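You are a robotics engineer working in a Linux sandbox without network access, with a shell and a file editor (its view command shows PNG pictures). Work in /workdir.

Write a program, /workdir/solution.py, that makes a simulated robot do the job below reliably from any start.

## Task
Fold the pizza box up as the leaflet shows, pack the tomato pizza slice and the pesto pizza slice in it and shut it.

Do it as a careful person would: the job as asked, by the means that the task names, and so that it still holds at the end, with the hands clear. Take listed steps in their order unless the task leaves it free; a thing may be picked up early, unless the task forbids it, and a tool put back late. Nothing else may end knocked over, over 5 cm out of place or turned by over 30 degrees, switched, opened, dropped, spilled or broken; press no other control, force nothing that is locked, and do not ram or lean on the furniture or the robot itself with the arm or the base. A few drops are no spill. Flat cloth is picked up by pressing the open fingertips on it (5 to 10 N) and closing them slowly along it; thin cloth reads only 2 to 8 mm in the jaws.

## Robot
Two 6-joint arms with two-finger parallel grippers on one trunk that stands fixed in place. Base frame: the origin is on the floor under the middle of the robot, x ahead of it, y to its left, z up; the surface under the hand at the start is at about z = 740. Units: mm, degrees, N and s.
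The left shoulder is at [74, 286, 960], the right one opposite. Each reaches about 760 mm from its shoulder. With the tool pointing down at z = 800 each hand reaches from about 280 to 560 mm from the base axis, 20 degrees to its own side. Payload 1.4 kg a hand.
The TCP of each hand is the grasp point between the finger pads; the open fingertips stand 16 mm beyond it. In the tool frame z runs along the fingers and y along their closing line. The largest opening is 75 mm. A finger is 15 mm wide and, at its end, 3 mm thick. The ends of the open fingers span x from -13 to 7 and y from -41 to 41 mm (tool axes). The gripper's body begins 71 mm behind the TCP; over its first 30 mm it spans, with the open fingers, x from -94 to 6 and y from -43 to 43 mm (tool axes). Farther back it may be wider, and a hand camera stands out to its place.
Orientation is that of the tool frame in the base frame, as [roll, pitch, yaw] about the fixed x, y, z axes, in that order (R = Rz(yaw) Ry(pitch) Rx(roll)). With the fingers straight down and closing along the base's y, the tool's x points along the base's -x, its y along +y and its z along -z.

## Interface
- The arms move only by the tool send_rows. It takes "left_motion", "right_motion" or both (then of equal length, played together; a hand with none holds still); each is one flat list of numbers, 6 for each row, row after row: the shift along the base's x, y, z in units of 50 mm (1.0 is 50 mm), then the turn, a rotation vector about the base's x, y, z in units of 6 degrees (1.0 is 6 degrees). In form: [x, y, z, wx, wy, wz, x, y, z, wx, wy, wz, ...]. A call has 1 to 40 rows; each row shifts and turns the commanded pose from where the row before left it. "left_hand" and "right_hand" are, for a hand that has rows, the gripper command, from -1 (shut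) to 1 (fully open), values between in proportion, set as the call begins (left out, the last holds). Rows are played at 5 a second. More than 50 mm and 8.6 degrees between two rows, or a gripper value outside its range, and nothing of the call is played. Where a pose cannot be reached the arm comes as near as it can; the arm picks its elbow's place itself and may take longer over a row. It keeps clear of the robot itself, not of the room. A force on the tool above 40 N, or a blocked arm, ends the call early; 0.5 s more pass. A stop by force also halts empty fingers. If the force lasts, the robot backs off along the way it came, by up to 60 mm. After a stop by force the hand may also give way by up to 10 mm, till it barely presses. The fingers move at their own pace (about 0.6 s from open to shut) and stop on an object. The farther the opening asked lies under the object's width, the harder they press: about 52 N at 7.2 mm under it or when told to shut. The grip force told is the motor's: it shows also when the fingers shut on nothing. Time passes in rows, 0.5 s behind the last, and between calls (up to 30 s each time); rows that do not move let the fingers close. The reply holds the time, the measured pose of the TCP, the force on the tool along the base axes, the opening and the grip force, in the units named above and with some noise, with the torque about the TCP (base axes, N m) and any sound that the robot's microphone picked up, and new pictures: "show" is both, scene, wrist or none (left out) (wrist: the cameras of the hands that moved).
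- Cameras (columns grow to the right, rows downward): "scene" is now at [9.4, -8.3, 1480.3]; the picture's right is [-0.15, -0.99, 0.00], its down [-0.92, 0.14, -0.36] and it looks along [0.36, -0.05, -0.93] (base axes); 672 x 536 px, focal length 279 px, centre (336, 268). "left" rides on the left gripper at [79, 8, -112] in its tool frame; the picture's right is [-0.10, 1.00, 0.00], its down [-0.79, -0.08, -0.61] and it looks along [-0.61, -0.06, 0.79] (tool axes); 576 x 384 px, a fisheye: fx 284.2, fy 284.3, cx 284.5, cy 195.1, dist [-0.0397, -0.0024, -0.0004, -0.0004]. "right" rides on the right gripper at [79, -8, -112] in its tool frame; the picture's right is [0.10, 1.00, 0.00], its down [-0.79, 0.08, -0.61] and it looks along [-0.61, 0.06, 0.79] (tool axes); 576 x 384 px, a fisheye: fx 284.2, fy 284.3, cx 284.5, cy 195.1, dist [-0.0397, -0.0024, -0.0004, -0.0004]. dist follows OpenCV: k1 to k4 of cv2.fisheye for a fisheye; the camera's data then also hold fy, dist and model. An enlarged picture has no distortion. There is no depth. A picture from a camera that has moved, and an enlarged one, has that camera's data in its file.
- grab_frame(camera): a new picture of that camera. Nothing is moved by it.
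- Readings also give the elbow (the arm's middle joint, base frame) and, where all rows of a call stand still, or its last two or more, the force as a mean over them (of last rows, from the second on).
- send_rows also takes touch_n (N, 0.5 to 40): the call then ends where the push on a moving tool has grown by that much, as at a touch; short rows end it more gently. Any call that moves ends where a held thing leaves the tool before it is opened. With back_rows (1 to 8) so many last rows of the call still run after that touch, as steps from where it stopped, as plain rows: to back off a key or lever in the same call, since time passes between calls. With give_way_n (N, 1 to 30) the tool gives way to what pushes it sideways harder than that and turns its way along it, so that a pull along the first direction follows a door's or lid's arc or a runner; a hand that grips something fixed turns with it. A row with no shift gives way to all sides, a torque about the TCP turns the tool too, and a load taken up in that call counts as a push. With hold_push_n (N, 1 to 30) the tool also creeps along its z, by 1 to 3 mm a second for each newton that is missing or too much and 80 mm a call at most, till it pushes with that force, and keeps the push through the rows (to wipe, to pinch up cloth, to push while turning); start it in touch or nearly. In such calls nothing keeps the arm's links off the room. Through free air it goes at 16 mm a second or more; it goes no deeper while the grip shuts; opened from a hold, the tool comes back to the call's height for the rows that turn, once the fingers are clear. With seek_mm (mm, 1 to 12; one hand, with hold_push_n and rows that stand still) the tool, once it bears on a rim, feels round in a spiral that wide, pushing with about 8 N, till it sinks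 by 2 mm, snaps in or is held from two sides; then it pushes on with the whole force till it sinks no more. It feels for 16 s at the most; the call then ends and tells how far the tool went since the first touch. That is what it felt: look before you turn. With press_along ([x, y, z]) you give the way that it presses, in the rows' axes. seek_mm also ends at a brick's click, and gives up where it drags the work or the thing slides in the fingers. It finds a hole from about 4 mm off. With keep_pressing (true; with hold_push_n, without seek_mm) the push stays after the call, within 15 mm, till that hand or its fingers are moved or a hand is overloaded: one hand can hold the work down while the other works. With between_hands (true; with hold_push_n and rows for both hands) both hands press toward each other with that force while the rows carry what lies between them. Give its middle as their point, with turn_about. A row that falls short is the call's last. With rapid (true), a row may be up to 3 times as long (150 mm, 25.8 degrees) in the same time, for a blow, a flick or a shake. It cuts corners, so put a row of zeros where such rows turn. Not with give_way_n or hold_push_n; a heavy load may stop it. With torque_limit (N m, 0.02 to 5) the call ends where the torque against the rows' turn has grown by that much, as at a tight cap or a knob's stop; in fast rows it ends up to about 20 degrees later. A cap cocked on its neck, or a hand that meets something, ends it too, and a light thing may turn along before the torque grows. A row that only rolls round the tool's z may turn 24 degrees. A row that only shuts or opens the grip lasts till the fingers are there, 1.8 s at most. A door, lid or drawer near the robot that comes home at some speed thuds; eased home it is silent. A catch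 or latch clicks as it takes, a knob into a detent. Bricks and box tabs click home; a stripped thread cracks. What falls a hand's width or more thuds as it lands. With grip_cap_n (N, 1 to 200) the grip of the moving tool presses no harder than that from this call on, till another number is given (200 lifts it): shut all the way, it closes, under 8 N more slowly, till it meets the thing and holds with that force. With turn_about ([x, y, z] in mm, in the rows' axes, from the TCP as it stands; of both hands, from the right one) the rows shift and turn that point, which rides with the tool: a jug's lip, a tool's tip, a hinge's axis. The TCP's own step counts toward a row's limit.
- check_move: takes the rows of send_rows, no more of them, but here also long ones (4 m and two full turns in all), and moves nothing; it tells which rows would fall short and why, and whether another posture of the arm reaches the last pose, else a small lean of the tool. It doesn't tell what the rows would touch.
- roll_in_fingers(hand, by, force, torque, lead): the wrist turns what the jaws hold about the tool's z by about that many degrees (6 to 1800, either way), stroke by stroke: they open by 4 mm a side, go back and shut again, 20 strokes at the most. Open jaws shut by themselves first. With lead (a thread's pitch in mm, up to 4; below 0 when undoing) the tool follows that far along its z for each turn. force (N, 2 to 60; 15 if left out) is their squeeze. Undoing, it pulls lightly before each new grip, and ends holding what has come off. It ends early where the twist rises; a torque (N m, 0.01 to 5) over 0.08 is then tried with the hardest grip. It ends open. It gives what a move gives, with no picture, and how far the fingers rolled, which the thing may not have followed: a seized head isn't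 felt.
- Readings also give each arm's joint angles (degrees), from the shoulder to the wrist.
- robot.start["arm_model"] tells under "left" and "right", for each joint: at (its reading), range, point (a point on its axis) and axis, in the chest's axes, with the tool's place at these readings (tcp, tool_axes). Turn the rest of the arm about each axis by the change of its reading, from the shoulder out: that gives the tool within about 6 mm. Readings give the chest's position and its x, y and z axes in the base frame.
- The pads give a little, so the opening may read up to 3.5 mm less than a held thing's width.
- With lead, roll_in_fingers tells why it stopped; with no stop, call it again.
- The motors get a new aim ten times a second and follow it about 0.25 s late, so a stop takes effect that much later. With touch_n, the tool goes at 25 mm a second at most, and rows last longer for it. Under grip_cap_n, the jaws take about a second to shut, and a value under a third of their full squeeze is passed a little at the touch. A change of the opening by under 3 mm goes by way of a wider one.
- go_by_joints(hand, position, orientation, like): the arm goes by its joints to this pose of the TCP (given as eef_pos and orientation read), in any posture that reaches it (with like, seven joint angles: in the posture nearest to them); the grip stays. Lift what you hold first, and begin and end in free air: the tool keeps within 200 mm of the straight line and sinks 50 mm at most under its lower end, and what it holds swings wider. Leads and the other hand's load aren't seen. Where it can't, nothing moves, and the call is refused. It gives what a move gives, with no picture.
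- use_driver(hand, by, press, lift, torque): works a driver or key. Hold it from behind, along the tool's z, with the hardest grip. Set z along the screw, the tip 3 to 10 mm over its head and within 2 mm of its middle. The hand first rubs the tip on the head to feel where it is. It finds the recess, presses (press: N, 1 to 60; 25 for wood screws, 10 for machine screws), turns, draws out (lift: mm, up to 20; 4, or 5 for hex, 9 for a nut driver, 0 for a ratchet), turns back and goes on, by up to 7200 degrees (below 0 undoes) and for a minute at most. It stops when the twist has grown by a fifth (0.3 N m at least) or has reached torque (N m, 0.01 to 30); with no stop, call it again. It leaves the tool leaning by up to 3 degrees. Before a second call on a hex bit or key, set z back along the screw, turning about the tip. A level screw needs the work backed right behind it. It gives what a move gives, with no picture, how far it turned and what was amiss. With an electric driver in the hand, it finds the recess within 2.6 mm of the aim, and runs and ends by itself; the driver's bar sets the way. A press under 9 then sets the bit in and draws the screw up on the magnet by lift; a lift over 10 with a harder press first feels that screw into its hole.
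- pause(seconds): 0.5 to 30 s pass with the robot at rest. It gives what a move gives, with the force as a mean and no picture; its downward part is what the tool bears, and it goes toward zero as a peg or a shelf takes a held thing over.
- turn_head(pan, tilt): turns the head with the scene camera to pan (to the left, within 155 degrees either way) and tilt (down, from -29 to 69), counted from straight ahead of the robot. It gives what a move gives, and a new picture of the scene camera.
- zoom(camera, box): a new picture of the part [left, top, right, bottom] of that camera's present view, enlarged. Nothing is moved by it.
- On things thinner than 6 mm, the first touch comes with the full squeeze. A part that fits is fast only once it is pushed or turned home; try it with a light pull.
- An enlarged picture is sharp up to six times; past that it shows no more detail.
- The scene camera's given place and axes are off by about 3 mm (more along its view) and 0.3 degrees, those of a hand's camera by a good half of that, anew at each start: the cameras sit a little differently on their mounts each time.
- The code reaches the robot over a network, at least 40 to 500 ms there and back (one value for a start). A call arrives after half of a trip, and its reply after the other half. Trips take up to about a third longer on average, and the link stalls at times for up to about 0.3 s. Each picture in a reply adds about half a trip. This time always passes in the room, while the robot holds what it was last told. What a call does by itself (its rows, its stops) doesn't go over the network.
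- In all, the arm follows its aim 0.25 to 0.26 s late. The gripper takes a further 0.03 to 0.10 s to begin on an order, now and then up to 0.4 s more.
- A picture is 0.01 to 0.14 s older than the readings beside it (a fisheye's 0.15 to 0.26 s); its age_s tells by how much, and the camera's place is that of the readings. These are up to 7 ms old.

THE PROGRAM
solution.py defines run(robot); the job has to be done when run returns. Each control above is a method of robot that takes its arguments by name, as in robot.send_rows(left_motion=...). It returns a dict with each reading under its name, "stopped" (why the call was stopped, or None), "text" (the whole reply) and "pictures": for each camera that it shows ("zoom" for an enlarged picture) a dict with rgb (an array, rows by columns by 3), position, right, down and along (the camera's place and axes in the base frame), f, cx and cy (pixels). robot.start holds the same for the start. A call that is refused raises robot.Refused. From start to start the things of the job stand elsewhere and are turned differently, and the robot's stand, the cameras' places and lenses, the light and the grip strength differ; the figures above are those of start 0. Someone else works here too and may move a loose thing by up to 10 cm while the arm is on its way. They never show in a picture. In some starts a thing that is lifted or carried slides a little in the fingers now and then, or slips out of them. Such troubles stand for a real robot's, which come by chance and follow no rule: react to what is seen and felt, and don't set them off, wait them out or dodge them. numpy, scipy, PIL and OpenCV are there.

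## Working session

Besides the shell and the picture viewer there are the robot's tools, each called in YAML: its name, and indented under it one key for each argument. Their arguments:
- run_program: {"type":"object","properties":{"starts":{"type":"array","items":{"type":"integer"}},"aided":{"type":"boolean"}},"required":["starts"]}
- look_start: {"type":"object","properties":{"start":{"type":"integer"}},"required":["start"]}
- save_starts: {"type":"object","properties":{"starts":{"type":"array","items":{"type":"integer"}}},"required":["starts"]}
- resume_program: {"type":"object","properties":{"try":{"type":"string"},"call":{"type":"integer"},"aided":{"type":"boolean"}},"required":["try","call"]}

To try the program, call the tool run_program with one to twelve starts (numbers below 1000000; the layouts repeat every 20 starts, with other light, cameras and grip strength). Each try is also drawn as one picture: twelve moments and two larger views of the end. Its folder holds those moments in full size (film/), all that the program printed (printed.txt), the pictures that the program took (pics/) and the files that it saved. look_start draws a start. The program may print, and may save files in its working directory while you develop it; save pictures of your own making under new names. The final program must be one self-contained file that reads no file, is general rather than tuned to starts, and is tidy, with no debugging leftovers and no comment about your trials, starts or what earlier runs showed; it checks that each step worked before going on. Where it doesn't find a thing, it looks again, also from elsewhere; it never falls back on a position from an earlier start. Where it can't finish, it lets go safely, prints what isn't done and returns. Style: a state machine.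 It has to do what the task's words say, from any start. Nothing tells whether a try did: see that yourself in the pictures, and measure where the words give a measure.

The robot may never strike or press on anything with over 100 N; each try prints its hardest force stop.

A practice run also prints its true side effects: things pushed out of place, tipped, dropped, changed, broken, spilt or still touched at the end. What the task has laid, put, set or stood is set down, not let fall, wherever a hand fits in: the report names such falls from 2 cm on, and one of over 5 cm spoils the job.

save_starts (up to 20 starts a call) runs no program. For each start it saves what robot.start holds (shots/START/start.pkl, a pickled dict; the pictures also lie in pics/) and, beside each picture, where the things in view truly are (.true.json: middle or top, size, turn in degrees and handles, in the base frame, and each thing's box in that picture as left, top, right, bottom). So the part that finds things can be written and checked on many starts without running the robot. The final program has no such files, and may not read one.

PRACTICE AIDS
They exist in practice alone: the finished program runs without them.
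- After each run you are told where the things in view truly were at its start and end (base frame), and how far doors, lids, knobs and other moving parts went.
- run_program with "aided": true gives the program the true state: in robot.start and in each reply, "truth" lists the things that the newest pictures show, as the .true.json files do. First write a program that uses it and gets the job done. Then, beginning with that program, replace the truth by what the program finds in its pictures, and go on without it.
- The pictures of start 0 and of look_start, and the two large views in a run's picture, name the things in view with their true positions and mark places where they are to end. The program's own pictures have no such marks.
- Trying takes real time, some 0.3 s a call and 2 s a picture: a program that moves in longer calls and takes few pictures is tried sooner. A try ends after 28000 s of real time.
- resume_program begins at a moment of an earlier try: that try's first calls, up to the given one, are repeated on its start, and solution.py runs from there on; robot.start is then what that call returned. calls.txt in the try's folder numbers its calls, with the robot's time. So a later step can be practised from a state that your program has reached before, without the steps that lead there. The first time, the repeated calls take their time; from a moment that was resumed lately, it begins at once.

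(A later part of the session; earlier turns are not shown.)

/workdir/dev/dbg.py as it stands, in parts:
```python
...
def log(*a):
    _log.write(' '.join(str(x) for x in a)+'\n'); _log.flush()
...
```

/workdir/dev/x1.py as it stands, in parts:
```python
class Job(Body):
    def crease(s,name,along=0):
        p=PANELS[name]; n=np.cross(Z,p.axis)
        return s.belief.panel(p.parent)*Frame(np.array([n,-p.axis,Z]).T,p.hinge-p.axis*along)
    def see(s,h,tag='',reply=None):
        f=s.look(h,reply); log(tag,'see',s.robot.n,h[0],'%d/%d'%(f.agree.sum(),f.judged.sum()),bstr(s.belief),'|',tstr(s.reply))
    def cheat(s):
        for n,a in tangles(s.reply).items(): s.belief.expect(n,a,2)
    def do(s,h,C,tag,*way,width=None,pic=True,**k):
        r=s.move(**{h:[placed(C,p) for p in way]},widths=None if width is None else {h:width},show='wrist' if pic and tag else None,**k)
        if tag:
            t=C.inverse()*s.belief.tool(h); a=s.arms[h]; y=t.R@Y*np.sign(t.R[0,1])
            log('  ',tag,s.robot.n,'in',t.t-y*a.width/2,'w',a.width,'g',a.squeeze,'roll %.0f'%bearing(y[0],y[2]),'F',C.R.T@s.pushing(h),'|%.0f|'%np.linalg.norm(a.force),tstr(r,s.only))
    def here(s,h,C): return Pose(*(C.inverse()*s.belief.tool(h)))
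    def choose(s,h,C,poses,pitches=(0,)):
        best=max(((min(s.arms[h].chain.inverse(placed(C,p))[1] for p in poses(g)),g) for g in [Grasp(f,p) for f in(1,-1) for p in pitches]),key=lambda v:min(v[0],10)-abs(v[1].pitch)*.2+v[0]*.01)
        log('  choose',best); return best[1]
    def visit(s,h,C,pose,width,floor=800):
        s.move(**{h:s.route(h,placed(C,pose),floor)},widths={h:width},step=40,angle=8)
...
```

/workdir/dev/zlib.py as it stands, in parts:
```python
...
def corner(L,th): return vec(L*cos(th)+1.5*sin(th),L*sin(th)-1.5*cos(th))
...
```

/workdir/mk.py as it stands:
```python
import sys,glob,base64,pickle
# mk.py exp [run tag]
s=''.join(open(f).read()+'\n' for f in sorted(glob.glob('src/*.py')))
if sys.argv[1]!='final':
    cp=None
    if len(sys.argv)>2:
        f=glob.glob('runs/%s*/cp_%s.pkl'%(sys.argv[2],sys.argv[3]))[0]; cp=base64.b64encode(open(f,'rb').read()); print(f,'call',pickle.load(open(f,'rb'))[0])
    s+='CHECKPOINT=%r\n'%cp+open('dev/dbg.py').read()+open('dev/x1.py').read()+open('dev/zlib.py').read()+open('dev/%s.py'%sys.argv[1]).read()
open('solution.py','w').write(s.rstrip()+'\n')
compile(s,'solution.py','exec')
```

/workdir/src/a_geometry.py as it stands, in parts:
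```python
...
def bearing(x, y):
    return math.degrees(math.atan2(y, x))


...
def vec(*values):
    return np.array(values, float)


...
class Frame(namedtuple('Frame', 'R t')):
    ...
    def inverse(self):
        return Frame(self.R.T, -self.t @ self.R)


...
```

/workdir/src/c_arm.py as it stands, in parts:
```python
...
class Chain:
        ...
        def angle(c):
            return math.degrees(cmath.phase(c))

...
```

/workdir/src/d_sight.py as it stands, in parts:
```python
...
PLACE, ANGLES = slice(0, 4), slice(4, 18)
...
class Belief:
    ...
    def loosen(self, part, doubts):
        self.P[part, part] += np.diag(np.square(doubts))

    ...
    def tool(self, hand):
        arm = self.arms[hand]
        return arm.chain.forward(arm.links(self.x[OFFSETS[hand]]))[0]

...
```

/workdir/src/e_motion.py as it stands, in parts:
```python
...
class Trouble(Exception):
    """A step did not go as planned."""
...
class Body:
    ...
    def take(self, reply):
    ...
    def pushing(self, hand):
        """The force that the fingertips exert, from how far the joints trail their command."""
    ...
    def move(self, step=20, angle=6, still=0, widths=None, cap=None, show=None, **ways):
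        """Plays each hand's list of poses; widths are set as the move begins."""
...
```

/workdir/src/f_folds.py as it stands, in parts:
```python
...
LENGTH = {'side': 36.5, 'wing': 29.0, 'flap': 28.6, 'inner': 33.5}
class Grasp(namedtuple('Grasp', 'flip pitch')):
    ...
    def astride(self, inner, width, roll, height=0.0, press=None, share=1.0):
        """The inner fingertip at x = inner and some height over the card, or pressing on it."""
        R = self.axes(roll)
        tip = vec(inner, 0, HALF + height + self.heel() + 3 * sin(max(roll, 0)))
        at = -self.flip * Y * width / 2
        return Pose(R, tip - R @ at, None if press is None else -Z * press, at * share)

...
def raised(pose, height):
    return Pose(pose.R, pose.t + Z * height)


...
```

```bash
cd /workdir; cat dev/zlib.py dev/z1.py dev/z5.py dev/z6.py; ls runs | tail -15; ls runs/054*
```

```text
LENGTH['top']=40.3
def corner(L,th): return vec(L*cos(th)+1.5*sin(th),L*sin(th)-1.5*cos(th))
def span(L,th,inner,roll):
    I=vec(inner,1.5+3*sin(max(roll,0))); u,v=vec(cos(roll),sin(roll)),vec(-sin(roll),cos(roll))
    pts=np.array([corner(r,th)-I for r in np.linspace(0,L,60)]); ok=pts@v>=-3*(th<40)-3*(th<8)
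    return (pts[ok]@u).max() if ok.any() else pts[-1]@u
def lag(s,h,C,p):
    ch=s.arms[h].chain; p=placed(C,p); q=ch.inverse(p)[0]; return np.degrees(ch.torques(q,p.push,p.at)/STIFFNESS)
def stroke(s,h,name,goal=153,N=22,P=5,S=14,hold=0,along=0,pitches=(0,-10,10),R=28,first=22):
    s.only=[name] if name!='top' else ['inner','top','front']; L=LENGTH[name.strip('+-')]; a=s.arms[h]
    def plan(th):
        E=corner(L,th); d=min(12,E[1]+1.5)
        for inner in np.arange(-60,0,.5):
            V=E-(inner,1.5); r0=bearing(*V)-math.degrees(math.asin(d/np.linalg.norm(V)))
            if math.sqrt(V@V-d*d)<70: return inner,r0,d
    C=s.crease(name,along); th0=s.belief.angle(name); inner,r0,d=plan(th0)
    g=s.choose(h,C,lambda g:[g.astride(inner,75,r0,45),g.astride(inner,75,r0),g.astride(inner,40,R)],pitches)
    trim=np.zeros(3)
    def at(w,r,n,share,p): return g.astride(inner,w,r,0,n,share)._replace(push=vec(-p,0,-n)+trim*min(1,n/N))
    s.visit(h,C,g.astride(inner,75,r0,30),75,790); s.see(h); C=s.crease(name,along); inner,r0,d=plan(s.belief.angle(name))
    s.do(h,C,'',g.astride(inner,75,r0,8)); s.see(h); C=s.crease(name,along); th0=s.belief.angle(name); inner,r0,d=plan(th0)
    low=d<12; r0-=low*.5; log('  stroke',name,'th0 %.0f inner %.0f r0 %.1f'%(th0,inner,r0),'lag',lag(s,h,C,at(70,first,N,1.3,P)))
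    s.do(h,C,'',g.astride(inner,75,r0,-1),step=3); s.do(h,C,'',at(75,r0,N*.7,.6 if low else 1,0),step=4)
    s.do(h,C,'',at(71,r0,N,.75 if low else 1,P*.7),width=55,cap=5,still=3,step=4)
    if np.linalg.norm(a.force)<N*.5: log(s.reply['text']); raise Trouble('no press')
    trim+=np.clip((vec(-P*.7,0,-N)-C.R.T@s.pushing(h))*(1,0,1),-5,5); log('   trim',trim)
    if th0<4:
        s.do(h,C,'set',at(a.width,r0,N,.85,P),pic=False,step=3)
        s.do(h,C,'squeeze',at(a.width,r0,N,.85,P),width=L+4,cap=S,pic=False,still=1)
        s.do(h,C,'lift',at(a.width-2,first,N,1.4,P),angle=6,step=12); r=first
    else:
        th,r=th0,r0; way=[]
        while r<R and th<goal:
            th+=2; V=corner(L,th)-(inner,1.5); r=max(r,bearing(*V)-math.degrees(math.asin(d/np.linalg.norm(V)))); way.append((th,min(r,R)))
            if th>90: break
        w=span(L,th,inner,r); r=min(r,R)
        s.do(h,C,'A %d %.0f %.0f'%(th,r,w),*[at(span(L,t,inner,q),q,N,1.3,P) for t,q in way[2::3]+way[-1:]],width=min(w-3,51),cap=S+2,angle=4,step=6)
        if th0>20:
            ths=np.arange(th,goal+.1,1); rs=np.minimum(R,np.maximum(r*(ths<100),[bearing(*(corner(.78*L,t)-(inner,1.5))) for t in ths])); ws=np.array([span(L,t,inner,q) for t,q in zip(ths,rs)])
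            n=max(1,int((min(w-3,51)-ws[-1])/6))
            for w in np.linspace(min(w-3,51),ws[-1],n+1)[1:]:
                t=np.interp(-w,-ws,ths); r=np.interp(t,ths,rs); s.do(h,C,'B %d %.0f %.0f'%(t,r,w),at(w,r,N,1 if t<120 else .7,P),width=w-1.5,cap=30,pic=w<ws[-1]+1,step=3,angle=2)
            if hold: s.take(s.robot.pause(seconds=hold))
    w=a.width; s.do(h,C,'',at(min(75,w+20),r,N*.7,1,0),width=min(75,w+20),step=8,cap=200); s.do(h,C,'',at(75,r,6,1,0),width=75,step=6)
    p=s.here(h,C); s.do(h,C,'',raised(p,4),raised(p,14),g.astride(inner,75,r0,35),step=12); s.belief.loosen(PLACE,[5,5,2,0]); r=s.move(show='wrist',**{h:[]}); s.cheat(); s.see(h,'REST',r)
def carry(s,h,x,y,yaw,sx=-1):
    s.use(h); s.only=None; at=lambda f,z:Pose(np.array([f*Y,f*X,-Z]).T,vec(81.5*sx,0,z)); D=flat(x,y,yaw,s.belief.x[3]); C=s.belief.box
    m,f=max((min(s.arms[h].chain.inverse(placed(F,at(f,24)))[1] for F in(C,D)),f) for f in(1,-1))
    s.visit(h,C,at(f,55),36,810); s.see(h); C=s.belief.box
    s.do(h,C,'',at(f,24),step=12); s.do(h,C,'',at(f,24),width=0,cap=200,still=2)
    s.do(h,HOME,'',*[placed(between(C,D,k),at(f,24)) for k in np.linspace(0,1,5)[1:]],step=10,angle=3)
    s.belief.x[:3]=x,y,yaw; s.belief.loosen(PLACE,[6,6,3,0]); s.do(h,D,'',at(f,24),width=30,still=1); s.do(h,D,'',at(f,75)); s.see(h,'carried')

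def front(j):
    h='right'; j.only=['inner','top','front']; C=j.crease('front')
    path=[(70,1,-35,0),(64,14,-35,0),(56,30,-35,0),(44,44,-35,0),(28,54,-35,36),(12,59,-35,36),(-3,60,-35,36),(-14,57,-30,36),(-22,51,-20,36),(-26,44,-10,36),(-27,35,0,36),(-26,26,0,36),(-24,18,0,36)]
    P=lambda g,x,z,r,w:Pose(g.axes(r),vec(x+w/2*cos(r),0,z+g.heel()+w/2*sin(r)))
    g=j.choose(h,C,lambda g:[P(g,*p) for p in path],(0,-10,10,-20,20))
    j.holdbox(y=35); j.visit(h,C,P(g,95,30,-35,0),0,790); j.see(h); C=j.crease('front')
    j.do(h,C,'under',P(g,88,2,-35,0),P(g,72,1,-35,0),step=8); save(j,'under')
    for p in path: j.follow(h,C,'plough',[P(g,*p)],width=p[3])
    save(j,'over')
    for w in (24,14,0): j.do(h,C,'squeeze',P(g,4-max(w,10),17,0,max(w,10))._replace(push=-Z*6),width=w,cap=200,still=2,step=4)
    j.do(h,C,'open',j.here(h,C),width=30); j.do(h,C,'clear',raised(j.here(h,C),60)); p=j.belief.tool('left'); j.move(left=[raised(p,4),raised(p,70)],step=12); j.cheat(); j.see(h,'after')
def fold(j,h,name,goal,rest,hold=20):
    for i in range(7):
        th=j.belief.angle(name)
        if th>rest: return
        stroke(j,h,name,goal=goal,N=27 if th<4 else 20,P=5,S=14.5,hold=hold if th>20 else 0,R=26)
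def corner(L,th): return vec(L*cos(th)+1.5*sin(th),L*sin(th)-1.5*cos(th))
def span(L,th,inner,roll):
    I=vec(inner,1.5); u,v=vec(cos(roll),sin(roll)),vec(-sin(roll),cos(roll))
    pts=np.array([corner(r,th)-I for r in np.linspace(0,L,60)]); ok=pts@v>=-1.6*(th<40)-3*(th<8)
    return (pts[ok]@u).max() if ok.any() else pts[-1]@u
def lag(s,h,C,p):
    ch=s.arms[h].chain; p=placed(C,p); q=ch.inverse(p)[0]; return np.degrees(ch.torques(q,p.push,p.at)/STIFFNESS)
def stroke(s,h,name,goal=153,N=22,P=5,S=14,hold=0,along=0,pitches=(0,-10,10),R=28,first=15):
    s.only=[name] if name!='inner' else ['inner','top']; L=LENGTH[name.strip('+-')]; a=s.arms[h]
    def plan(th):
        E=corner(L,th); d=min(12,E[1]+1.5)
        for inner in np.arange(-60,0,.5):
            V=E-(inner,1.5); r0=bearing(*V)-math.degrees(math.asin(d/np.linalg.norm(V)))
            if math.sqrt(V@V-d*d)<70: return inner,r0,d
    C=s.crease(name,along); th0=s.belief.angle(name); inner,r0,d=plan(th0)
    g=s.choose(h,C,lambda g:[g.astride(inner,75,r0,45),g.astride(inner,75,r0),g.astride(inner,40,R)],pitches)
    def at(w,r,n,share,p): return g.astride(inner,w,r,0,n,share)._replace(push=vec(-p,0,-n))
    s.visit(h,C,g.astride(inner,75,r0,30),75,790); s.see(h); C=s.crease(name,along); inner,r0,d=plan(s.belief.angle(name))
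    s.do(h,C,'',g.astride(inner,75,r0,8)); s.see(h); C=s.crease(name,along); th0=s.belief.angle(name); inner,r0,d=plan(th0)
    low=d<12; r0-=low*.5; log('  stroke',name,'th0 %.0f inner %.0f r0 %.1f'%(th0,inner,r0),'lag',lag(s,h,C,at(70,first,N,1.3,P)))
    s.do(h,C,'',g.astride(inner,75,r0,-1),step=3); s.do(h,C,'',at(75,r0,N*.7,.6 if low else 1,0),step=4)
    s.do(h,C,'',at(71,r0,N,.75 if low else 1,P*.7),width=55,cap=5,still=3,step=4)
    if th0<4:
        s.do(h,C,'squeeze',at(a.width,r0,N,.85,P),width=45,cap=S,pic=False,still=1)
        s.do(h,C,'lift',at(a.width-2,first,N,1.4,P),angle=6,step=12); r=first
    else:
        th,r=th0,r0; way=[]
        while r<R and th<goal:
            th+=2; V=corner(L,th)-(inner,1.5); r=max(r,bearing(*V)-math.degrees(math.asin(d/np.linalg.norm(V)))); way.append((th,min(r,R)))
            if th>90: break
        w=span(L,th,inner,r); r=min(r,R)
        s.do(h,C,'A %d %.0f %.0f'%(th,r,w),*[at(span(L,t,inner,q),q,N,1.3,P) for t,q in way[2::3]+way[-1:]],width=min(w-3,51),cap=S+2,angle=6,step=12)
        if th0>20:
            ths=np.arange(th,goal+.1,1); rs=np.minimum(R,np.maximum(r*(ths<100),[bearing(*(corner(.78*L,t)-(inner,1.5))) for t in ths])); ws=np.array([span(L,t,inner,q) for t,q in zip(ths,rs)])
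            n=max(1,int((min(w-3,51)-ws[-1])/6))
            for w in np.linspace(min(w-3,51),ws[-1],n+1)[1:]:
                t=np.interp(-w,-ws,ths); r=np.interp(t,ths,rs); s.do(h,C,'B %d %.0f %.0f'%(t,r,w),at(w,r,N,1 if t<120 else .7,P),width=w-1.5,cap=30,pic=w<ws[-1]+7)
            if hold: s.take(s.robot.pause(seconds=hold))
    w=a.width; s.do(h,C,'',at(min(75,w+20),r,N*.7,1,0),width=min(75,w+20),step=8,cap=200); s.do(h,C,'',at(75,r,6,1,0),width=75,step=6)
    p=s.here(h,C); s.do(h,C,'',raised(p,4),raised(p,14),g.astride(inner,75,r0,35),step=12); s.belief.loosen(PLACE,[5,5,2,0]); r=s.move(show='wrist',**{h:[]}); s.cheat(); s.see(h,'REST',r)
def main(j):
    stroke(j,'left','side-',hold=20,N=18,P=4); stroke(j,'left','side+',hold=20,N=16,P=3,R=25); save(j,'sides')
    for n in('wing-','flap','wing+'):
        stroke(j,'left',n,N=25,P=6,S=15)
def main(j):
    h='right'; j.only=['inner','top','front']; C=j.crease('front'); g=Grasp(-1,0); a=j.arms[h]
    P=lambda x,z,w,n:Pose(g.axes(0),vec(x+w/2,0,z+g.heel()),-Z*n)
    j.do(h,C,'half',P(-26,15,28,5),width=28,cap=200,still=1,step=4)
    j.do(h,C,'down',P(-26,1.5,28,8),step=3)
    j.do(h,C,'up',P(-26,4,28,0),step=3)
    j.do(h,C,'squeeze',P(-8,4,10,1),width=0,cap=200,still=4,step=3)
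    j.do(h,C,'ease',P(-8,4,10,1),cap=6,still=3)
    j.do(h,C,'push',P(-8,1.5,10,12),step=2,still=1)
    j.do(h,C,'test',P(-10,4,16,1),width=18,cap=200,still=1)
    T=tangles(j.reply)
    if T['top']+T['inner']<170: return
    j.do(h,C,'open',j.here(h,C),width=30); j.do(h,C,'clear',raised(j.here(h,C),60)); p=j.belief.tool('left'); j.move(left=[raised(p,4),raised(p,70)],step=12); j.cheat(); j.see(h,'after')
    save(j,'locked')
    j.park('right')
    fold(j,'left','wing-',153,86); save(j,'w1'); fold(j,'left','wing+',153,86); save(j,'w2'); fold(j,'left','flap',110,50,0)
def check(j,h,goal):
    a=j.arms[h]; r=j.robot.check_move(**{h+'_motion':[float(v) for v in [*(goal(-TIP)-a.command(-TIP))/50,*turn_vector(goal.R@a.command.R.T)/6]]})
    return r['text']
def main(j):
    h='left'; j.arms[h].command=j.arms[h].reading; j.park('right')
    C=j.crease('front'); j.only=['top','inner','front']; g=j.choose(h,C,lambda g:[g.astride(-5,0,0,38)]); j.visit(h,C,g.astride(-5,0,0,60),0,810); j.see(h); C=j.crease('front')
    j.do(h,C,'touch',g.astride(-5,0,0,38),step=3); j.do(h,C,'press',g.astride(-5,0,0,37,20),step=3); j.take(j.robot.pause(seconds=10)); j.do(h,C,'up',g.astride(-5,0,0,60),step=5)
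    save(j,'placed')
    fold(j,'left','wing-',153,86); save(j,'w1'); fold(j,'left','wing+',153,86); save(j,'w2'); fold(j,'left','flap',110,50,0)
040_start17
041_start6
042_start6
043_start6
044_start6
045_start6
046_start6
047_start6
048_start6
049_start6
050_start6
051_start6
052_start6
053_start6
054_start6
calls.txt
calltimes.txt
cp_fail.pkl
cp_placed.pkl
failpic.pkl
film
film.png
log.txt
pics
printed.txt
solution.py
```

View /workdir/runs/054_start6/film.png

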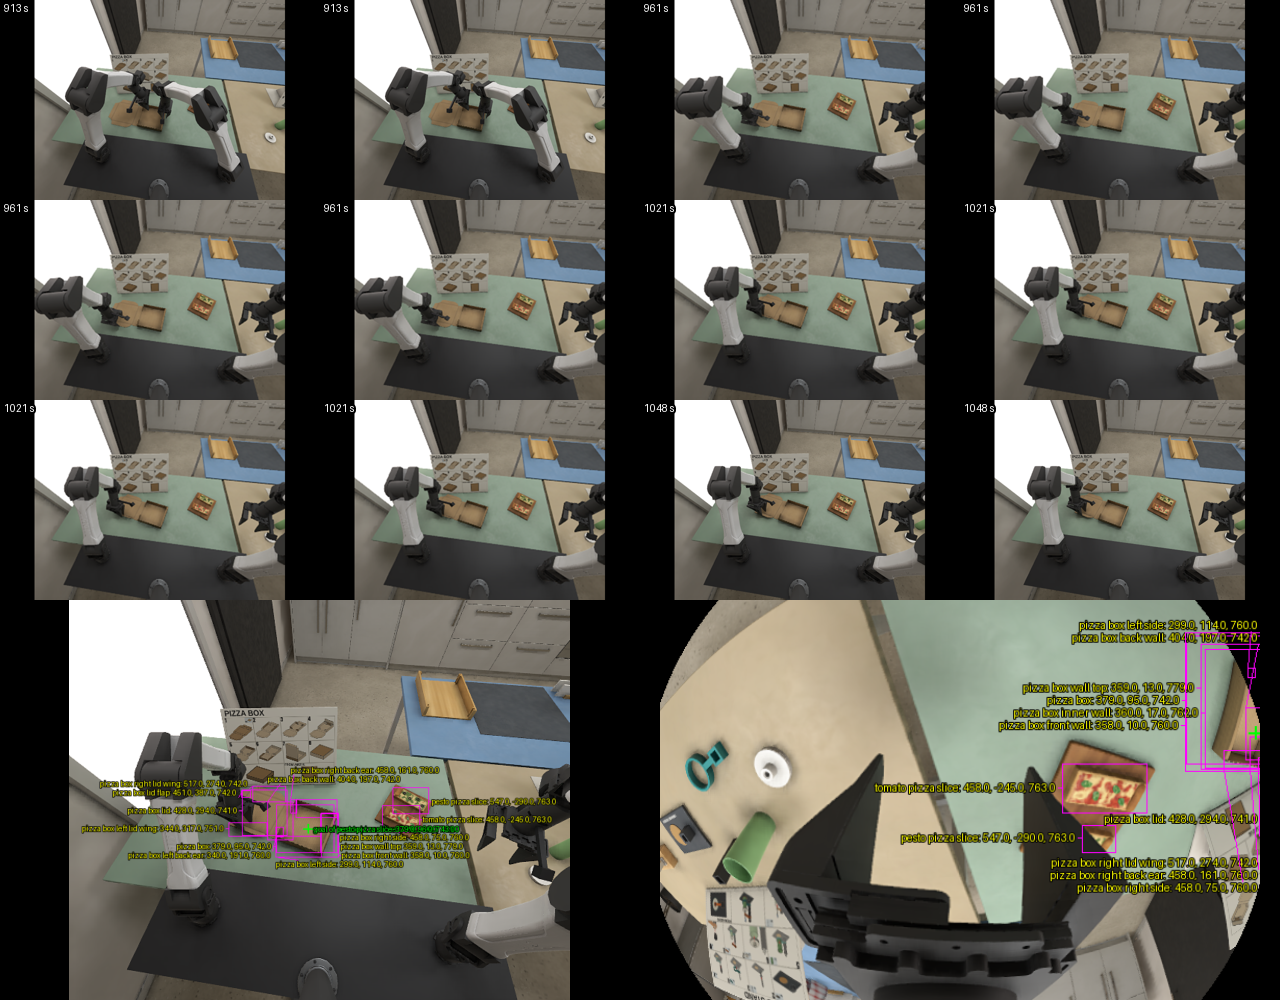

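```bash
cd /workdir; sh L | cut -c1-200; cat runs/054_start6/calltimes.txt | head -50; ls pics | head -30; ls runs/00[1-3]*/ runs/001*/pics
```

```text
=== runs/054_start6
  choose (np.float64(38.26501478607875), Grasp(flip=-1, pitch=0))
 see 279 l 158/184 B(345,101,-5.8) be+=89 be-=88 front=90 fe+=88 fe-=89 inner=102 side+=90 side-=91 top=76 | T(346,101,0,-5,0) be+=89 be-=88 front=89 fe-=90 inner=102 side+=90 side-=89 top=76
   touch 280 in [-5.7  0.2 40.2] w 0.0 g 36.7 roll -0 F [ 0.1 -0.3 -2.3] |3| T(346,101,0,-5,0) front=89 fe-=90 inner=102 top=76
   press 281 in [-20.8  -5.6   0. ] w 0.0 g 36.7 roll -4 F [-0.5 -0.3 -1.9] |2| T(346,101,0,-5,0) front=89 fe-=90 inner=102 top=76
   up 283 in [-6.2  1.6 64.2] w 0.0 g 37.1 roll -0 F [0.1 0.  0.4] |1| T(346,101,0,-5,0) front=89 fe-=90 inner=101 top=77
== checkpoint placed call 283
  choose (np.float64(30.864218666683655), Grasp(flip=1, pitch=0))
 see 285 l 126/126 B(346,100,-5.9) be+=89 be-=88 front=90 fe+=88 fe-=89 inner=102 side+=89 side-=91 top=76 | T(346,101,0,-5,0) be+=89 be-=88 fe-=90 inner=101 side+=90 side-=89 top=77
 see 287 l 115/120 B(346,100,-5.8) be+=89 be-=88 front=90 fe+=89 fe-=89 inner=102 side+=89 side-=91 top=76 | T(346,101,0,-5,0) be+=89 be-=88 fe-=90 inner=101 side+=90 side-=89 top=77
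  stroke wing- th0 -1 inner -40 r0 -3.0 lag [  0.1   4.2   0.6 -16.9   3.4   3.7]
   trim [-3.2  0.  -4.4]
   set 291 in [-30.3  -2.6  -1.3] w 60.8 g 3.6 roll -1 F [ -4.7  -0.7 -28.1] |28| T(344,102,1,-5,0) wing-=3
   squeeze 292 in [-30.2  -2.6  -1.3] w 60.7 g 15.3 roll -1 F [ -4.7  -0.7 -28. ] |28| T(344,102,1,-5,0) wing-=3
   lift 293 in [-31.9  -2.7  -3.2] w 53.0 g 10.8 roll 22 F [ -5.6  -1.1 -24.6] |28| T(344,102,1,-5,0) wing-=57
REST see 297 l 129/129 B(347,100,-5.5) be+=89 be-=88 front=90 fe+=89 fe-=90 inner=100 side+=90 side-=89 top=78 wing-=27 | T(345,103,1,-5,0) be+=89 be-=88 fe-=90 inner=100 side+=90 side-=89 top=78 wing
  choose (np.float64(30.31084281434991), Grasp(flip=1, pitch=0))
 see 299 l 116/124 B(347,101,-5.6) be+=89 be-=88 front=90 fe+=89 fe-=90 inner=100 side+=89 side-=89 top=78 wing-=26 | T(345,103,1,-5,0) be+=89 be-=88 fe-=90 inner=100 side+=90 side-=89 top=78 wing-=26
 see 301 l 108/111 B(347,101,-5.7) be+=89 be-=88 front=90 fe+=89 fe-=90 inner=100 side+=89 side-=89 top=78 wing-=26 | T(345,103,1,-5,0) be+=89 be-=88 fe-=90 inner=100 side+=90 side-=89 top=78 wing-=26
  stroke wing- th0 26 inner -44 r0 -1.7 lag [  0.1   3.    0.1 -14.3   2.1   3.1]
   trim [-3.   0.  -4.7]
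   A 90 18 51 305 in [-46.1  -4.7  -1.8] w 48.2 g 0.0 roll 17 F [ -6.1  -0.9 -18.3] |22| T(356,103,1,-6,0) wing-=70
   B 114 26 40 306 in [-54.5  -6.7  -2.5] w 37.9 g 0.0 roll 23 F [ -6.9  -0.2 -20.5] |23| T(366,101,1,-8,0) wing-=75
   B 133 26 33 307 in [-54.4  -6.3  -2.4] w 32.5 g 7.9 roll 23 F [ -7.4  -0.  -21.6] |22| T(368,101,1,-9,0) wing-=76
   B 152 23 25 308 in [-57.8  -7.2  -2.1] w 23.9 g 4.2 roll 20 F [ -7.3   0.4 -22.8] |22| T(373,97,1,-12,0) wing-=63
REST see 313 l 68/85 B(358,99,-13.7) be+=89 be-=88 front=90 fe+=89 fe-=90 inner=100 side+=89 side-=89 top=78 wing-=41 | T(374,96,1,-12,0) be+=89 be-=88 fe-=90 inner=100 side+=89 side-=89 top=78 wing-=
  choose (np.float64(23.43450984501797), Grasp(flip=1, pitch=0))
 see 315 l 119/120 B(364,95,-13.4) be+=89 be-=88 front=90 fe+=89 fe-=90 inner=100 side+=88 side-=89 top=78 wing-=46 | T(374,96,1,-12,0) be+=89 be-=88 fe-=90 inner=100 side+=89 side-=89 top=78 wing-=41
 see 317 l 115/115 B(365,96,-13.4) be+=88 be-=88 front=90 fe+=89 fe-=90 inner=100 side+=87 side-=89 top=78 wing-=45 | T(374,96,1,-12,0) be+=89 be-=88 fe-=90 inner=100 side+=89 side-=89 top=78 wing-=41
  stroke wing- th0 45 inner -47 r0 5.1 lag [  0.3   3.7   0.5 -14.4   1.3   3.1]
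   trim [-2.8  0.  -3. ]
   A 91 17 54 321 in [-38.6  -1.8  -0.6] w 49.9 g 0.0 roll 18 F [ -5.7  -0.4 -19.4] |23| T(375,96,1,-13,0) wing-=64
  NOTE 322 stopped in row 2 (left hand): the force on the tool passed its limit at 40 N (the readings are from after the stop); the commanded pose is now the measured one
TROUBLE the arm stopped: stopped in row 2 (left hand): the force on the tool passed its limit at 40 N (the readings are from after the stop); the commanded pose is now the measured one 322
== checkpoint fail call 322
277 send_rows at 0.9 took 3.3 sim 918.5 pics 0
278 send_rows at 4.2 took 1.5 sim 920.7 pics 0
279 send_rows at 5.7 took 1.6 sim 921.6 pics 1
280 send_rows at 7.5 took 2.9 sim 924.4 pics 1
281 send_rows at 10.5 took 3.9 sim 928.5 pics 1
282 pause at 14.4 took 14.4 sim 939.3 pics 0
283 send_rows at 28.7 took 4.4 sim 943.2 pics 1
284 send_rows at 33.2 took 2.6 sim 947.7 pics 0
285 send_rows at 35.8 took 1.4 sim 948.6 pics 1
286 send_rows at 37.3 took 0.8 sim 949.9 pics 0
287 send_rows at 38.1 took 1.4 sim 950.9 pics 1
288 send_rows at 39.5 took 0.9 sim 952.6 pics 0
289 send_rows at 40.4 took 2.9 sim 955.3 pics 0
290 send_rows at 43.3 took 2.7 sim 957.6 pics 0
291 send_rows at 46.0 took 3.6 sim 961.0 pics 0
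292 send_rows at 49.6 took 5.7 sim 966.9 pics 0
293 send_rows at 55.3 took 3.0 sim 969.2 pics 1
294 send_rows at 58.3 took 2.2 sim 971.6 pics 0
295 send_rows at 60.4 took 1.6 sim 973.6 pics 0
296 send_rows at 62.1 took 1.6 sim 976.3 pics 0
297 send_rows at 63.7 took 1.3 sim 977.2 pics 1
298 send_rows at 65.1 took 0.7 sim 978.8 pics 0
299 send_rows at 65.8 took 1.1 sim 979.7 pics 1
300 send_rows at 67.0 took 0.6 sim 981.0 pics 0
301 send_rows at 67.7 took 1.3 sim 982.0 pics 1
302 send_rows at 69.0 took 0.7 sim 983.5 pics 0
303 send_rows at 69.7 took 1.8 sim 985.9 pics 0
304 send_rows at 71.5 took 2.2 sim 988.4 pics 0
305 send_rows at 73.8 took 6.0 sim 994.2 pics 1
306 send_rows at 79.8 took 2.6 sim 997.5 pics 0
307 send_rows at 82.4 took 1.1 sim 998.8 pics 0
308 send_rows at 83.5 took 1.8 sim 999.9 pics 1
309 pause at 85.3 took 15.2 sim 1020.7 pics 0
310 send_rows at 100.5 took 2.2 sim 1023.5 pics 0
311 send_rows at 102.8 took 1.6 sim 1025.8 pics 0
312 send_rows at 104.4 took 1.1 sim 1027.9 pics 0
313 send_rows at 105.5 took 1.2 sim 1028.8 pics 1
314 send_rows at 107.2 took 1.0 sim 1031.2 pics 0
315 send_rows at 108.2 took 1.1 sim 1032.1 pics 1
316 send_rows at 109.9 took 0.8 sim 1034.0 pics 0
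317 send_rows at 110.7 took 1.2 sim 1034.9 pics 1
318 send_rows at 112.5 took 0.9 sim 1037.3 pics 0
319 send_rows at 113.4 took 1.4 sim 1039.4 pics 0
320 send_rows at 114.8 took 2.2 sim 1042.2 pics 0
321 send_rows at 117.0 took 4.3 sim 1046.5 pics 1
322 send_rows at 121.4 took 1.0 sim 1047.6 pics 0
runs/002_start6/:
calls.txt
film.png
printed.txt
solution.py

runs/003_start6/:
calls.txt
film.png
printed.txt
solution.pyls: cannot access 'runs/001*/pics': No such file or directory
```

```bash
cd /workdir; cat > dev/z7.py <<'EOF'
def stroke2(s,h,name,goal,N=26,P=4.5,S=14,hold=0,R1=34,R=25,D=20,S2=22):
    s.only=[name]; L=LENGTH[name.strip('+-')]; a=s.arms[h]
    def plan(th):
        E=corner(L,th); d=min(D,E[1]+1.5)
        for inner in np.arange(-50,0,.5):
            V=E-(inner,1.5); r0=bearing(*V)-math.degrees(math.asin(d/np.linalg.norm(V)))
            if math.sqrt(V@V-d*d)<70: return inner,r0,d
    C=s.crease(name); th0=s.belief.angle(name); inner,r0,d=plan(th0); top=R1 if th0<20 else R
    g=s.choose(h,C,lambda g:[g.astride(inner,75,r0,45),g.astride(inner,75,r0),g.astride(inner,40,top)],(0,-10,10))
    trim=np.zeros(3)
    def at(w,r,n,share,p): return g.astride(inner,w,r,0,n,share)._replace(push=vec(-p,0,-n)+trim*min(1,n/N))
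    s.visit(h,C,g.astride(inner,75,r0,30),75,790); s.see(h); C=s.crease(name); inner,r0,d=plan(s.belief.angle(name))
    s.do(h,C,'',g.astride(inner,75,r0,8)); s.see(h); C=s.crease(name); th0=s.belief.angle(name); inner,r0,d=plan(th0)
    low=th0<4; r0-=low*.5; log('  stroke',name,'th0 %.0f inner %.0f r0 %.1f'%(th0,inner,r0))
    if not low: r0=max(r0,1)
    s.do(h,C,'',g.astride(inner,75,r0,-1),step=3); s.do(h,C,'',at(75,r0,N*.7,.6 if low else 1,0),step=4)
    s.do(h,C,'soft',at(71,r0,N,.75 if low else 1,P*.7),width=55,cap=5,still=3,step=4)
    if np.linalg.norm(a.force)<N*.5: log(s.reply['text']); raise Trouble('no press')
    trim+=np.clip((vec(-P*.7,0,-N)-C.R.T@s.pushing(h))*(1,0,1),-5,5)*.7; log('   trim',trim)
    if low: s.do(h,C,'set',at(a.width,r0,N,.85,P),pic=False,step=3)
    inner=(C.inverse()*s.belief.tool(h))(-g.flip*Y*a.width/2)[0] if low else inner
    tip=corner(.78*L,goal)-(inner,1.5); wf=np.linalg.norm(tip); rf=min(R,bearing(*tip))
    s.do(h,C,'squeeze',at(a.width,r0,N,.85 if low else 1,P),width=wf if not low else 25,cap=S,pic=False,still=1)
    for r in ([20,27,R1] if th0<20 else [10,18,R]):
        s.do(h,C,'roll %d'%r,at(a.width-4,r,N,1.3,P),angle=4,step=8)
    if th0>=20:
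        s.do(h,C,'more %.0f'%wf,at(a.width-4,r,N,1,P),cap=S2,angle=3,step=4,still=2); r=rf
        s.do(h,C,'flat %.0f'%rf,at(wf,r,N,.7,P/2),angle=3,step=4,still=1)
        if hold: s.take(s.robot.pause(seconds=hold))
    w=a.width; s.do(h,C,'',at(min(75,w+20),r,N*.7,1,0),width=min(75,w+20),step=8,cap=200); s.do(h,C,'',at(75,r,6,1,0),width=75,step=6)
    p=s.here(h,C); s.do(h,C,'',raised(p,4),raised(p,14),g.astride(inner,75,r0,35),step=12); s.belief.loosen(PLACE,[10,10,3,0]); r=s.move(show='wrist',**{h:[]}); s.cheat(); s.see(h,'REST',r)
def main(j):
    log('t0',time.time()); k=int(j.belief.x[0])
    v={356:dict(R1=34),401:dict(R1=30,S=12)}.get(min((356,401),key=lambda x:abs(x-k)))
    for n,goal in(('wing-',165),('wing+',165)):
        for i in range(2): stroke2(j,'left',n,goal,**v)
    log('t1',time.time())
EOF
python3 mk.py z7
```

```text
(no output)
```

run_program:
  starts: [6,17]
  aided: true

```text
start 6: the program ran to its end; ended at 28 s after 14 calls; force stops 0; side effects: pizza lid is still touched; picture: runs/055_start6/film.png
truly, at the start (base frame, mm): pizza box middle [356.0, 120.0, 741.0], turned 1.0 degrees; tomato pizza slice middle [458.0, -245.0, 763.0], turned -113.0 degrees; pizza box inside top [356.0, 122.0, 743.0], turned 1.0 degrees; pesto pizza slice middle [547.0, -290.0, 763.0], turned -120.0 degrees; pizza box lid flap middle [352.0, 421.0, 741.0], turned to 0.0 degrees (shut 90.0, open 0.0); pizza box lid middle [353.0, 326.0, 741.0], turned to 0.0 degrees (shut 90.0, open 0.0); pizza box right lid wing middle [444.0, 330.0, 741.0], turned to 0.0 degrees (shut 90.0, open 0.0); pizza box left lid wing middle [262.0, 327.0, 741.0], turned to 0.0 degrees (shut 90.0, open 0.0); slim beaker middle [400.0, -790.0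, 796.0], turned -90.0 degrees; pizza box back wall middle [354.0, 226.0, 741.0], turned to -0.0 degrees (shut 90.0, open 0.0); pizza box right back ear middle [454.0, 226.0, 741.0], turned to 0.0 degrees (shut 90.0, open 0.0); beaker ring middle [256.0, -839.0, 748.0], turned -82.0 degrees; pizza box left back ear middle [255.0, 223.0, 741.0], turned to 0.0 degrees (shut 90.0, open 0.0); spacer tube middle [430.0, -900.0, 790.0], turned -90.0 degrees; leaflet middle [656.0, 231.0, 873.0], turned -80.0 degrees; serving board middle [502.0, -267.0, 746.0], turned -116.0 degrees
truly, at the end (base frame, mm): pizza box middle [354.0, 120.0, 742.0], turned 1.0 degrees; tomato pizza slice middle [458.0, -245.0, 763.0], turned -113.0 degrees; pizza box inside top [354.0, 122.0, 743.0], turned 1.0 degrees; pesto pizza slice middle [547.0, -290.0, 763.0], turned -120.0 degrees; pizza box left lid wing middle [260.0, 326.0, 746.0], turned to 17.9 degrees (shut 90.0, open 0.0); pizza box lid middle [350.0, 325.0, 741.0], turned to 0.2 degrees (shut 90.0, open 0.0); pizza box lid flap middle [349.0, 421.0, 742.0], turned to 0.3 degrees (shut 90.0, open 0.0); pizza box back wall middle [352.0, 225.0, 742.0], turned to -0.2 degrees (shut 90.0, open 0.0); pizza box left back ear middle [252.0, 223.0, 742.0], turned to 0.0 degrees (shut 90.0, open 0.0); pizza box right lid wing middle [441.0, 330.0, 742.0], turned to 0.1 degrees (shut 90.0, open 0.0); pizza box right back ear middle [452.0, 226.0, 742.0], turned to 0.0 degrees (shut 90.0, open 0.0); pizza box left side middle [254.0, 118.0, 742.0], turned to 0.0 degrees (shut 90.0, open 0.0); pizza box right side middle [454.0, 122.0, 742.0], turned to 0.0 degrees (shut 90.0, open 0.0); slim beaker middle [400.0, -790.0, 796.0],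 turned -90.0 degrees; pizza box front wall middle [356.0, 15.0, 742.0], turned to 0.0 degrees (shut 90.0, open 0.0); pizza box left front ear middle [256.0, 12.0, 742.0], turned to 0.0 degrees (shut 90.0, open 0.0)
truly, parts that move: pizza box lid flap turns from 90 (shut) to 0 (open) degrees: 0 at the start, 0 to 0.3 on the way, 0.3 at the end; pizza box lid turns from 90 (shut) to 0 (open) degrees: 0 at the start, 0 to 0.2 on the way, 0.2 at the end; pizza box right lid wing turns from 90 (shut) to 0 (open) degrees: 0 at the start, 0 to 0.1 on the way, 0.1 at the end; pizza box left lid wing turns from 90 (shut) to 0 (open) degrees: 0 at the start, 0 to 17.9 on the way, 17.9 at the end; pizza box back wall turns from 90 (shut) to 0 (open) degrees: -0 at the start, -0.2 to -0 on the way, -0.2 at the end; pizza box right back ear turns from 90 (shut) to 0 (open) degrees: 0 at the start, 0 to 0 on the way, 0 at the end; pizza box left back ear turns from 90 (shut) to 0 (open) degrees: 0 at the start, 0 to 0 on the way, 0 at the end; pizza box left side turns from 90 (shut) to 0 (open) degrees: 0 at the start, 0 to 0 on the way, 0 at the end

start 17: the program ran to its end; ended at 99 s after 45 calls; force stops 0; side effects: pizza lid is still touched; picture: runs/055_start17/film.png
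truly, at the start (base frame, mm): pizza box middle [401.0, 150.0, 741.0], turned -3.0 degrees; tomato pizza slice middle [472.0, -193.0, 763.0], turned 101.0 degrees; pizza box inside top [401.0, 151.0, 743.0], turned -3.0 degrees; pesto pizza slice middle [373.0, -207.0, 763.0], turned 94.0 degrees; pizza box left side middle [301.0, 156.0, 741.0], turned to 0.0 degrees (shut 90.0, open 0.0); pizza box left back ear middle [307.0, 260.0, 741.0], turned to 0.0 degrees (shut 90.0, open 0.0); pizza box back wall middle [407.0, 255.0, 741.0], turned to -0.0 degrees (shut 90.0, open 0.0); pizza box left front ear middle [295.0, 50.0, 741.0], turned to 0.0 degrees (shut 90.0, open 0.0); slim beaker middle [450.0, -690.0, 796.0], turned -90.0 degrees; pizza box front wall middle [395.0, 45.0, 741.0], turned to -0.0 degrees (shut 90.0, open 0.0); pizza box left lid wing middle [322.0, 363.0, 741.0], turned to 0.0 degrees (shut 90.0, open 0.0); pizza box right side middle [501.0, 144.0, 741.0], turned to 0.0 degrees (shut 90.0, open 0.0); pizza box lid middle [413.0, 355.0, 741.0], turned to 0.0 degrees (shut 90.0, open 0.0); pizza box right back ear middle [507.0, 248.0, 741.0], turned to 0.0 degrees (shut 90.0, open 0.0); pizza box wall top middle [393.0, 23.0, 741.0], turned to 0.0 degrees (shut 90.0, open 0.0); pizza box inner wall middle [392.0, 1.0, 741.0], turned to 0.0 degrees (shut 90.0, open 0.0)
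truly, at the end (base frame, mm): pizza box middle [398.0, 150.0, 742.0], turned -3.0 degrees; tomato pizza slice middle [472.0, -193.0, 763.0], turned 101.0 degrees; pizza box inside top [398.0, 151.0, 743.0], turned -3.0 degrees; pesto pizza slice middle [373.0, -207.0, 763.0], turned 94.0 degrees; pizza box lid middle [409.0, 355.0, 741.0], turned to 0.2 degrees (shut 90.0, open 0.0); pizza box right lid wing middle [500.0, 352.0, 742.0], turned to 1.0 degrees (shut 90.0, open 0.0); pizza box lid flap middle [414.0, 450.0, 742.0], turned to 0.2 degrees (shut 90.0, open 0.0); pizza box back wall middle [403.0, 255.0, 742.0], turned to -0.3 degrees (shut 90.0, open 0.0); pizza box right back ear middle [503.0, 249.0, 742.0], turned to 0.0 degrees (shut 90.0, open 0.0); pizza box left lid wing middle [318.0, 362.0, 742.0], turned to 0.4 degrees (shut 90.0, open 0.0); pizza box left back ear middle [304.0, 259.0, 742.0], turned to 0.0 degrees (shut 90.0, open 0.0); leaflet middle [659.0, 374.0, 873.0], turned -84.0 degrees; pizza box right side middle [498.0, 144.0, 742.0], turned to 0.0 degrees (shut 90.0, open 0.0); pizza box left side middle [298.0, 155.0, 742.0], turned to 0.0 degrees (shut 90.0, open 0.0); slim beaker middle [450.0, -690.0, 796.0], turned -90.0 degrees; beaker ring middle [307.0, -739.0, 748.0], turned -82.0 degrees
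truly, parts that move: pizza box left side turns from 90 (shut) to 0 (open) degrees: 0 at the start, 0 to 0 on the way, 0 at the end; pizza box left back ear turns from 90 (shut) to 0 (open) degrees: 0 at the start, 0 to 0 on the way, 0 at the end; pizza box back wall turns from 90 (shut) to 0 (open) degrees: -0 at the start, -0.3 to -0 on the way, -0.3 at the end; pizza box left front ear turns from 90 (shut) to 0 (open) degrees: 0 at the start, 0 to 0 on the way, 0 at the end; pizza box front wall turns from 90 (shut) to 0 (open) degrees: -0 at the start, -0 to -0 on the way, -0 at the end; pizza box left lid wing turns from 90 (shut) to 0 (open) degrees: 0 at the start, 0 to 1 on the way, 0.4 at the end; pizza box right side turns from 90 (shut) to 0 (open) degrees: 0 at the start, 0 to 0 on the way, 0 at the end; pizza box lid turns from 90 (shut) to 0 (open) degrees: 0 at the start, 0 to 0.2 on the way, 0.2 at the end
```

```bash
cd /workdir; sh S 2 150
```

```text
=== runs/055_start17
  NOTE 1 taken
t0 1797947906.6180527
  stroke wing- th0 -0 inner -40 r0 -3.0
   soft 8 in [-31.1   3.1  -4.1] w 67.7 g 5.7 roll -1 F [ -0.2   0.7 -22. ] |24| T(400,150,1,-3,0) 
   squeeze 10 in [-35.6   4.3  -3.1] w 67.7 g 10.8 roll -2 F [ -3.2   0.4 -26. ] |25| T(400,150,1,-3,0) 
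   roll 20 11 in [-35.7   3.7  -4.4] w 25.1 g 0.1 roll 16 F [ -2.8   0.7 -20.9] |22| T(400,150,1,-3,0) 
   roll 27 12 in [-38.2   4.3  -5.9] w 24.1 g 0.1 roll 26 F [ -6.    0.1 -25.3] |29| T(400,150,1,-3,0) 
   roll 30 13 in [-38.5   4.3  -6.2] w 23.8 g 0.1 roll 29 F [ -6.3   0.2 -24.7] |28| T(400,150,1,-3,0) 
REST see 17 l 149/151 B(401,150,-2.9)  | T(400,150,1,-3,0) 
  stroke wing- th0 0 inner -40 r0 -3.0
   soft 24 in [-33.8   5.2  -4.3] w 72.3 g 3.6 roll -1 F [ -0.2   0.4 -22.5] |23| T(399,150,1,-3,0) 
   squeeze 26 in [-34.3   5.4  -2.8] w 66.9 g 6.9 roll -2 F [ -3.1   0.1 -25.9] |23| T(399,150,1,-3,0) 
   roll 20 27 in [-34.1   5.4  -4.9] w 23.7 g 0.2 roll 16 F [ -2.7   0.1 -21.9] |22| T(399,150,1,-3,0) 
   roll 27 28 in [-36.5   6.   -6.5] w 23.0 g 0.1 roll 27 F [ -5.9  -0.3 -25.6] |26| T(399,150,1,-3,0) 
   roll 30 29 in [-37.    6.5  -6.8] w 23.1 g 0.0 roll 30 F [ -6.2  -0.4 -25.5] |27| T(399,150,1,-3,0) 
REST see 33 l 149/151 B(401,152,-3.1)  | T(399,150,1,-3,0) 
  stroke wing+ th0 -1 inner -40 r0 -3.0
   soft 41 in [-42.7   2.1  -6. ] w 68.9 g 4.7 roll -3 F [ -1.1   0.  -22.9] |22| T(401,150,1,-3,0) 
   squeeze 43 in [-45.    2.4  -5.4] w 68.8 g 10.1 roll -3 F [ -3.4   0.  -24.8] |26| T(401,150,1,-3,0) wing+=3
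   roll 20 44 in [-49.9  -0.1  -8.7] w 26.5 g 0.1 roll 16 F [ -4.   -0.7 -21.8] |23| T(401,150,1,-3,0) 
  NOTE 45 stopped in row 8 (left hand): the arm was blocked (hand on something outside); the commanded pose is now the measured one
TROUBLE the arm stopped: stopped in row 8 (left hand): the arm was blocked (hand on something outside); the commanded pose is now the measured one 45
== checkpoint fail call 45
=== runs/055_start6
  NOTE 1 taken
t0 1797947904.5714715
  stroke wing- th0 -0 inner -40 r0 -3.0
   soft 8 in [-31.9   1.4  -2.1] w 68.2 g 5.9 roll -2 F [ -0.3   0.4 -23.1] |23| T(354,120,1,1,0) 
   squeeze 10 in [-32.8   1.6  -1.1] w 65.7 g 11.9 roll -2 F [ -3.2   0.3 -25.9] |22| T(354,120,1,1,0) 
   roll 20 11 in [-34.8   3.3  -3.1] w 48.1 g 0.1 roll 19 F [ -3.5   0.8 -21.9] |24| T(355,120,1,1,0) wing-=18
   roll 27 12 in [-35.5   3.2  -4. ] w 23.6 g 0.0 roll 24 F [ -5.1   0.9 -21.5] |23| T(354,120,1,1,0) wing-=18
   roll 34 13 in [-36.7   2.7  -5.5] w 23.2 g 0.1 roll 33 F [ -6.5   0.6 -24.5] |27| T(354,120,1,1,0) wing-=18
  NOTE 14 stopped in row 2 (left hand): the arm was blocked (hand on something outside); the commanded pose is now the measured one
TROUBLE the arm stopped: stopped in row 2 (left hand): the arm was blocked (hand on something outside); the commanded pose is now the measured one 14
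== checkpoint fail call 14
```

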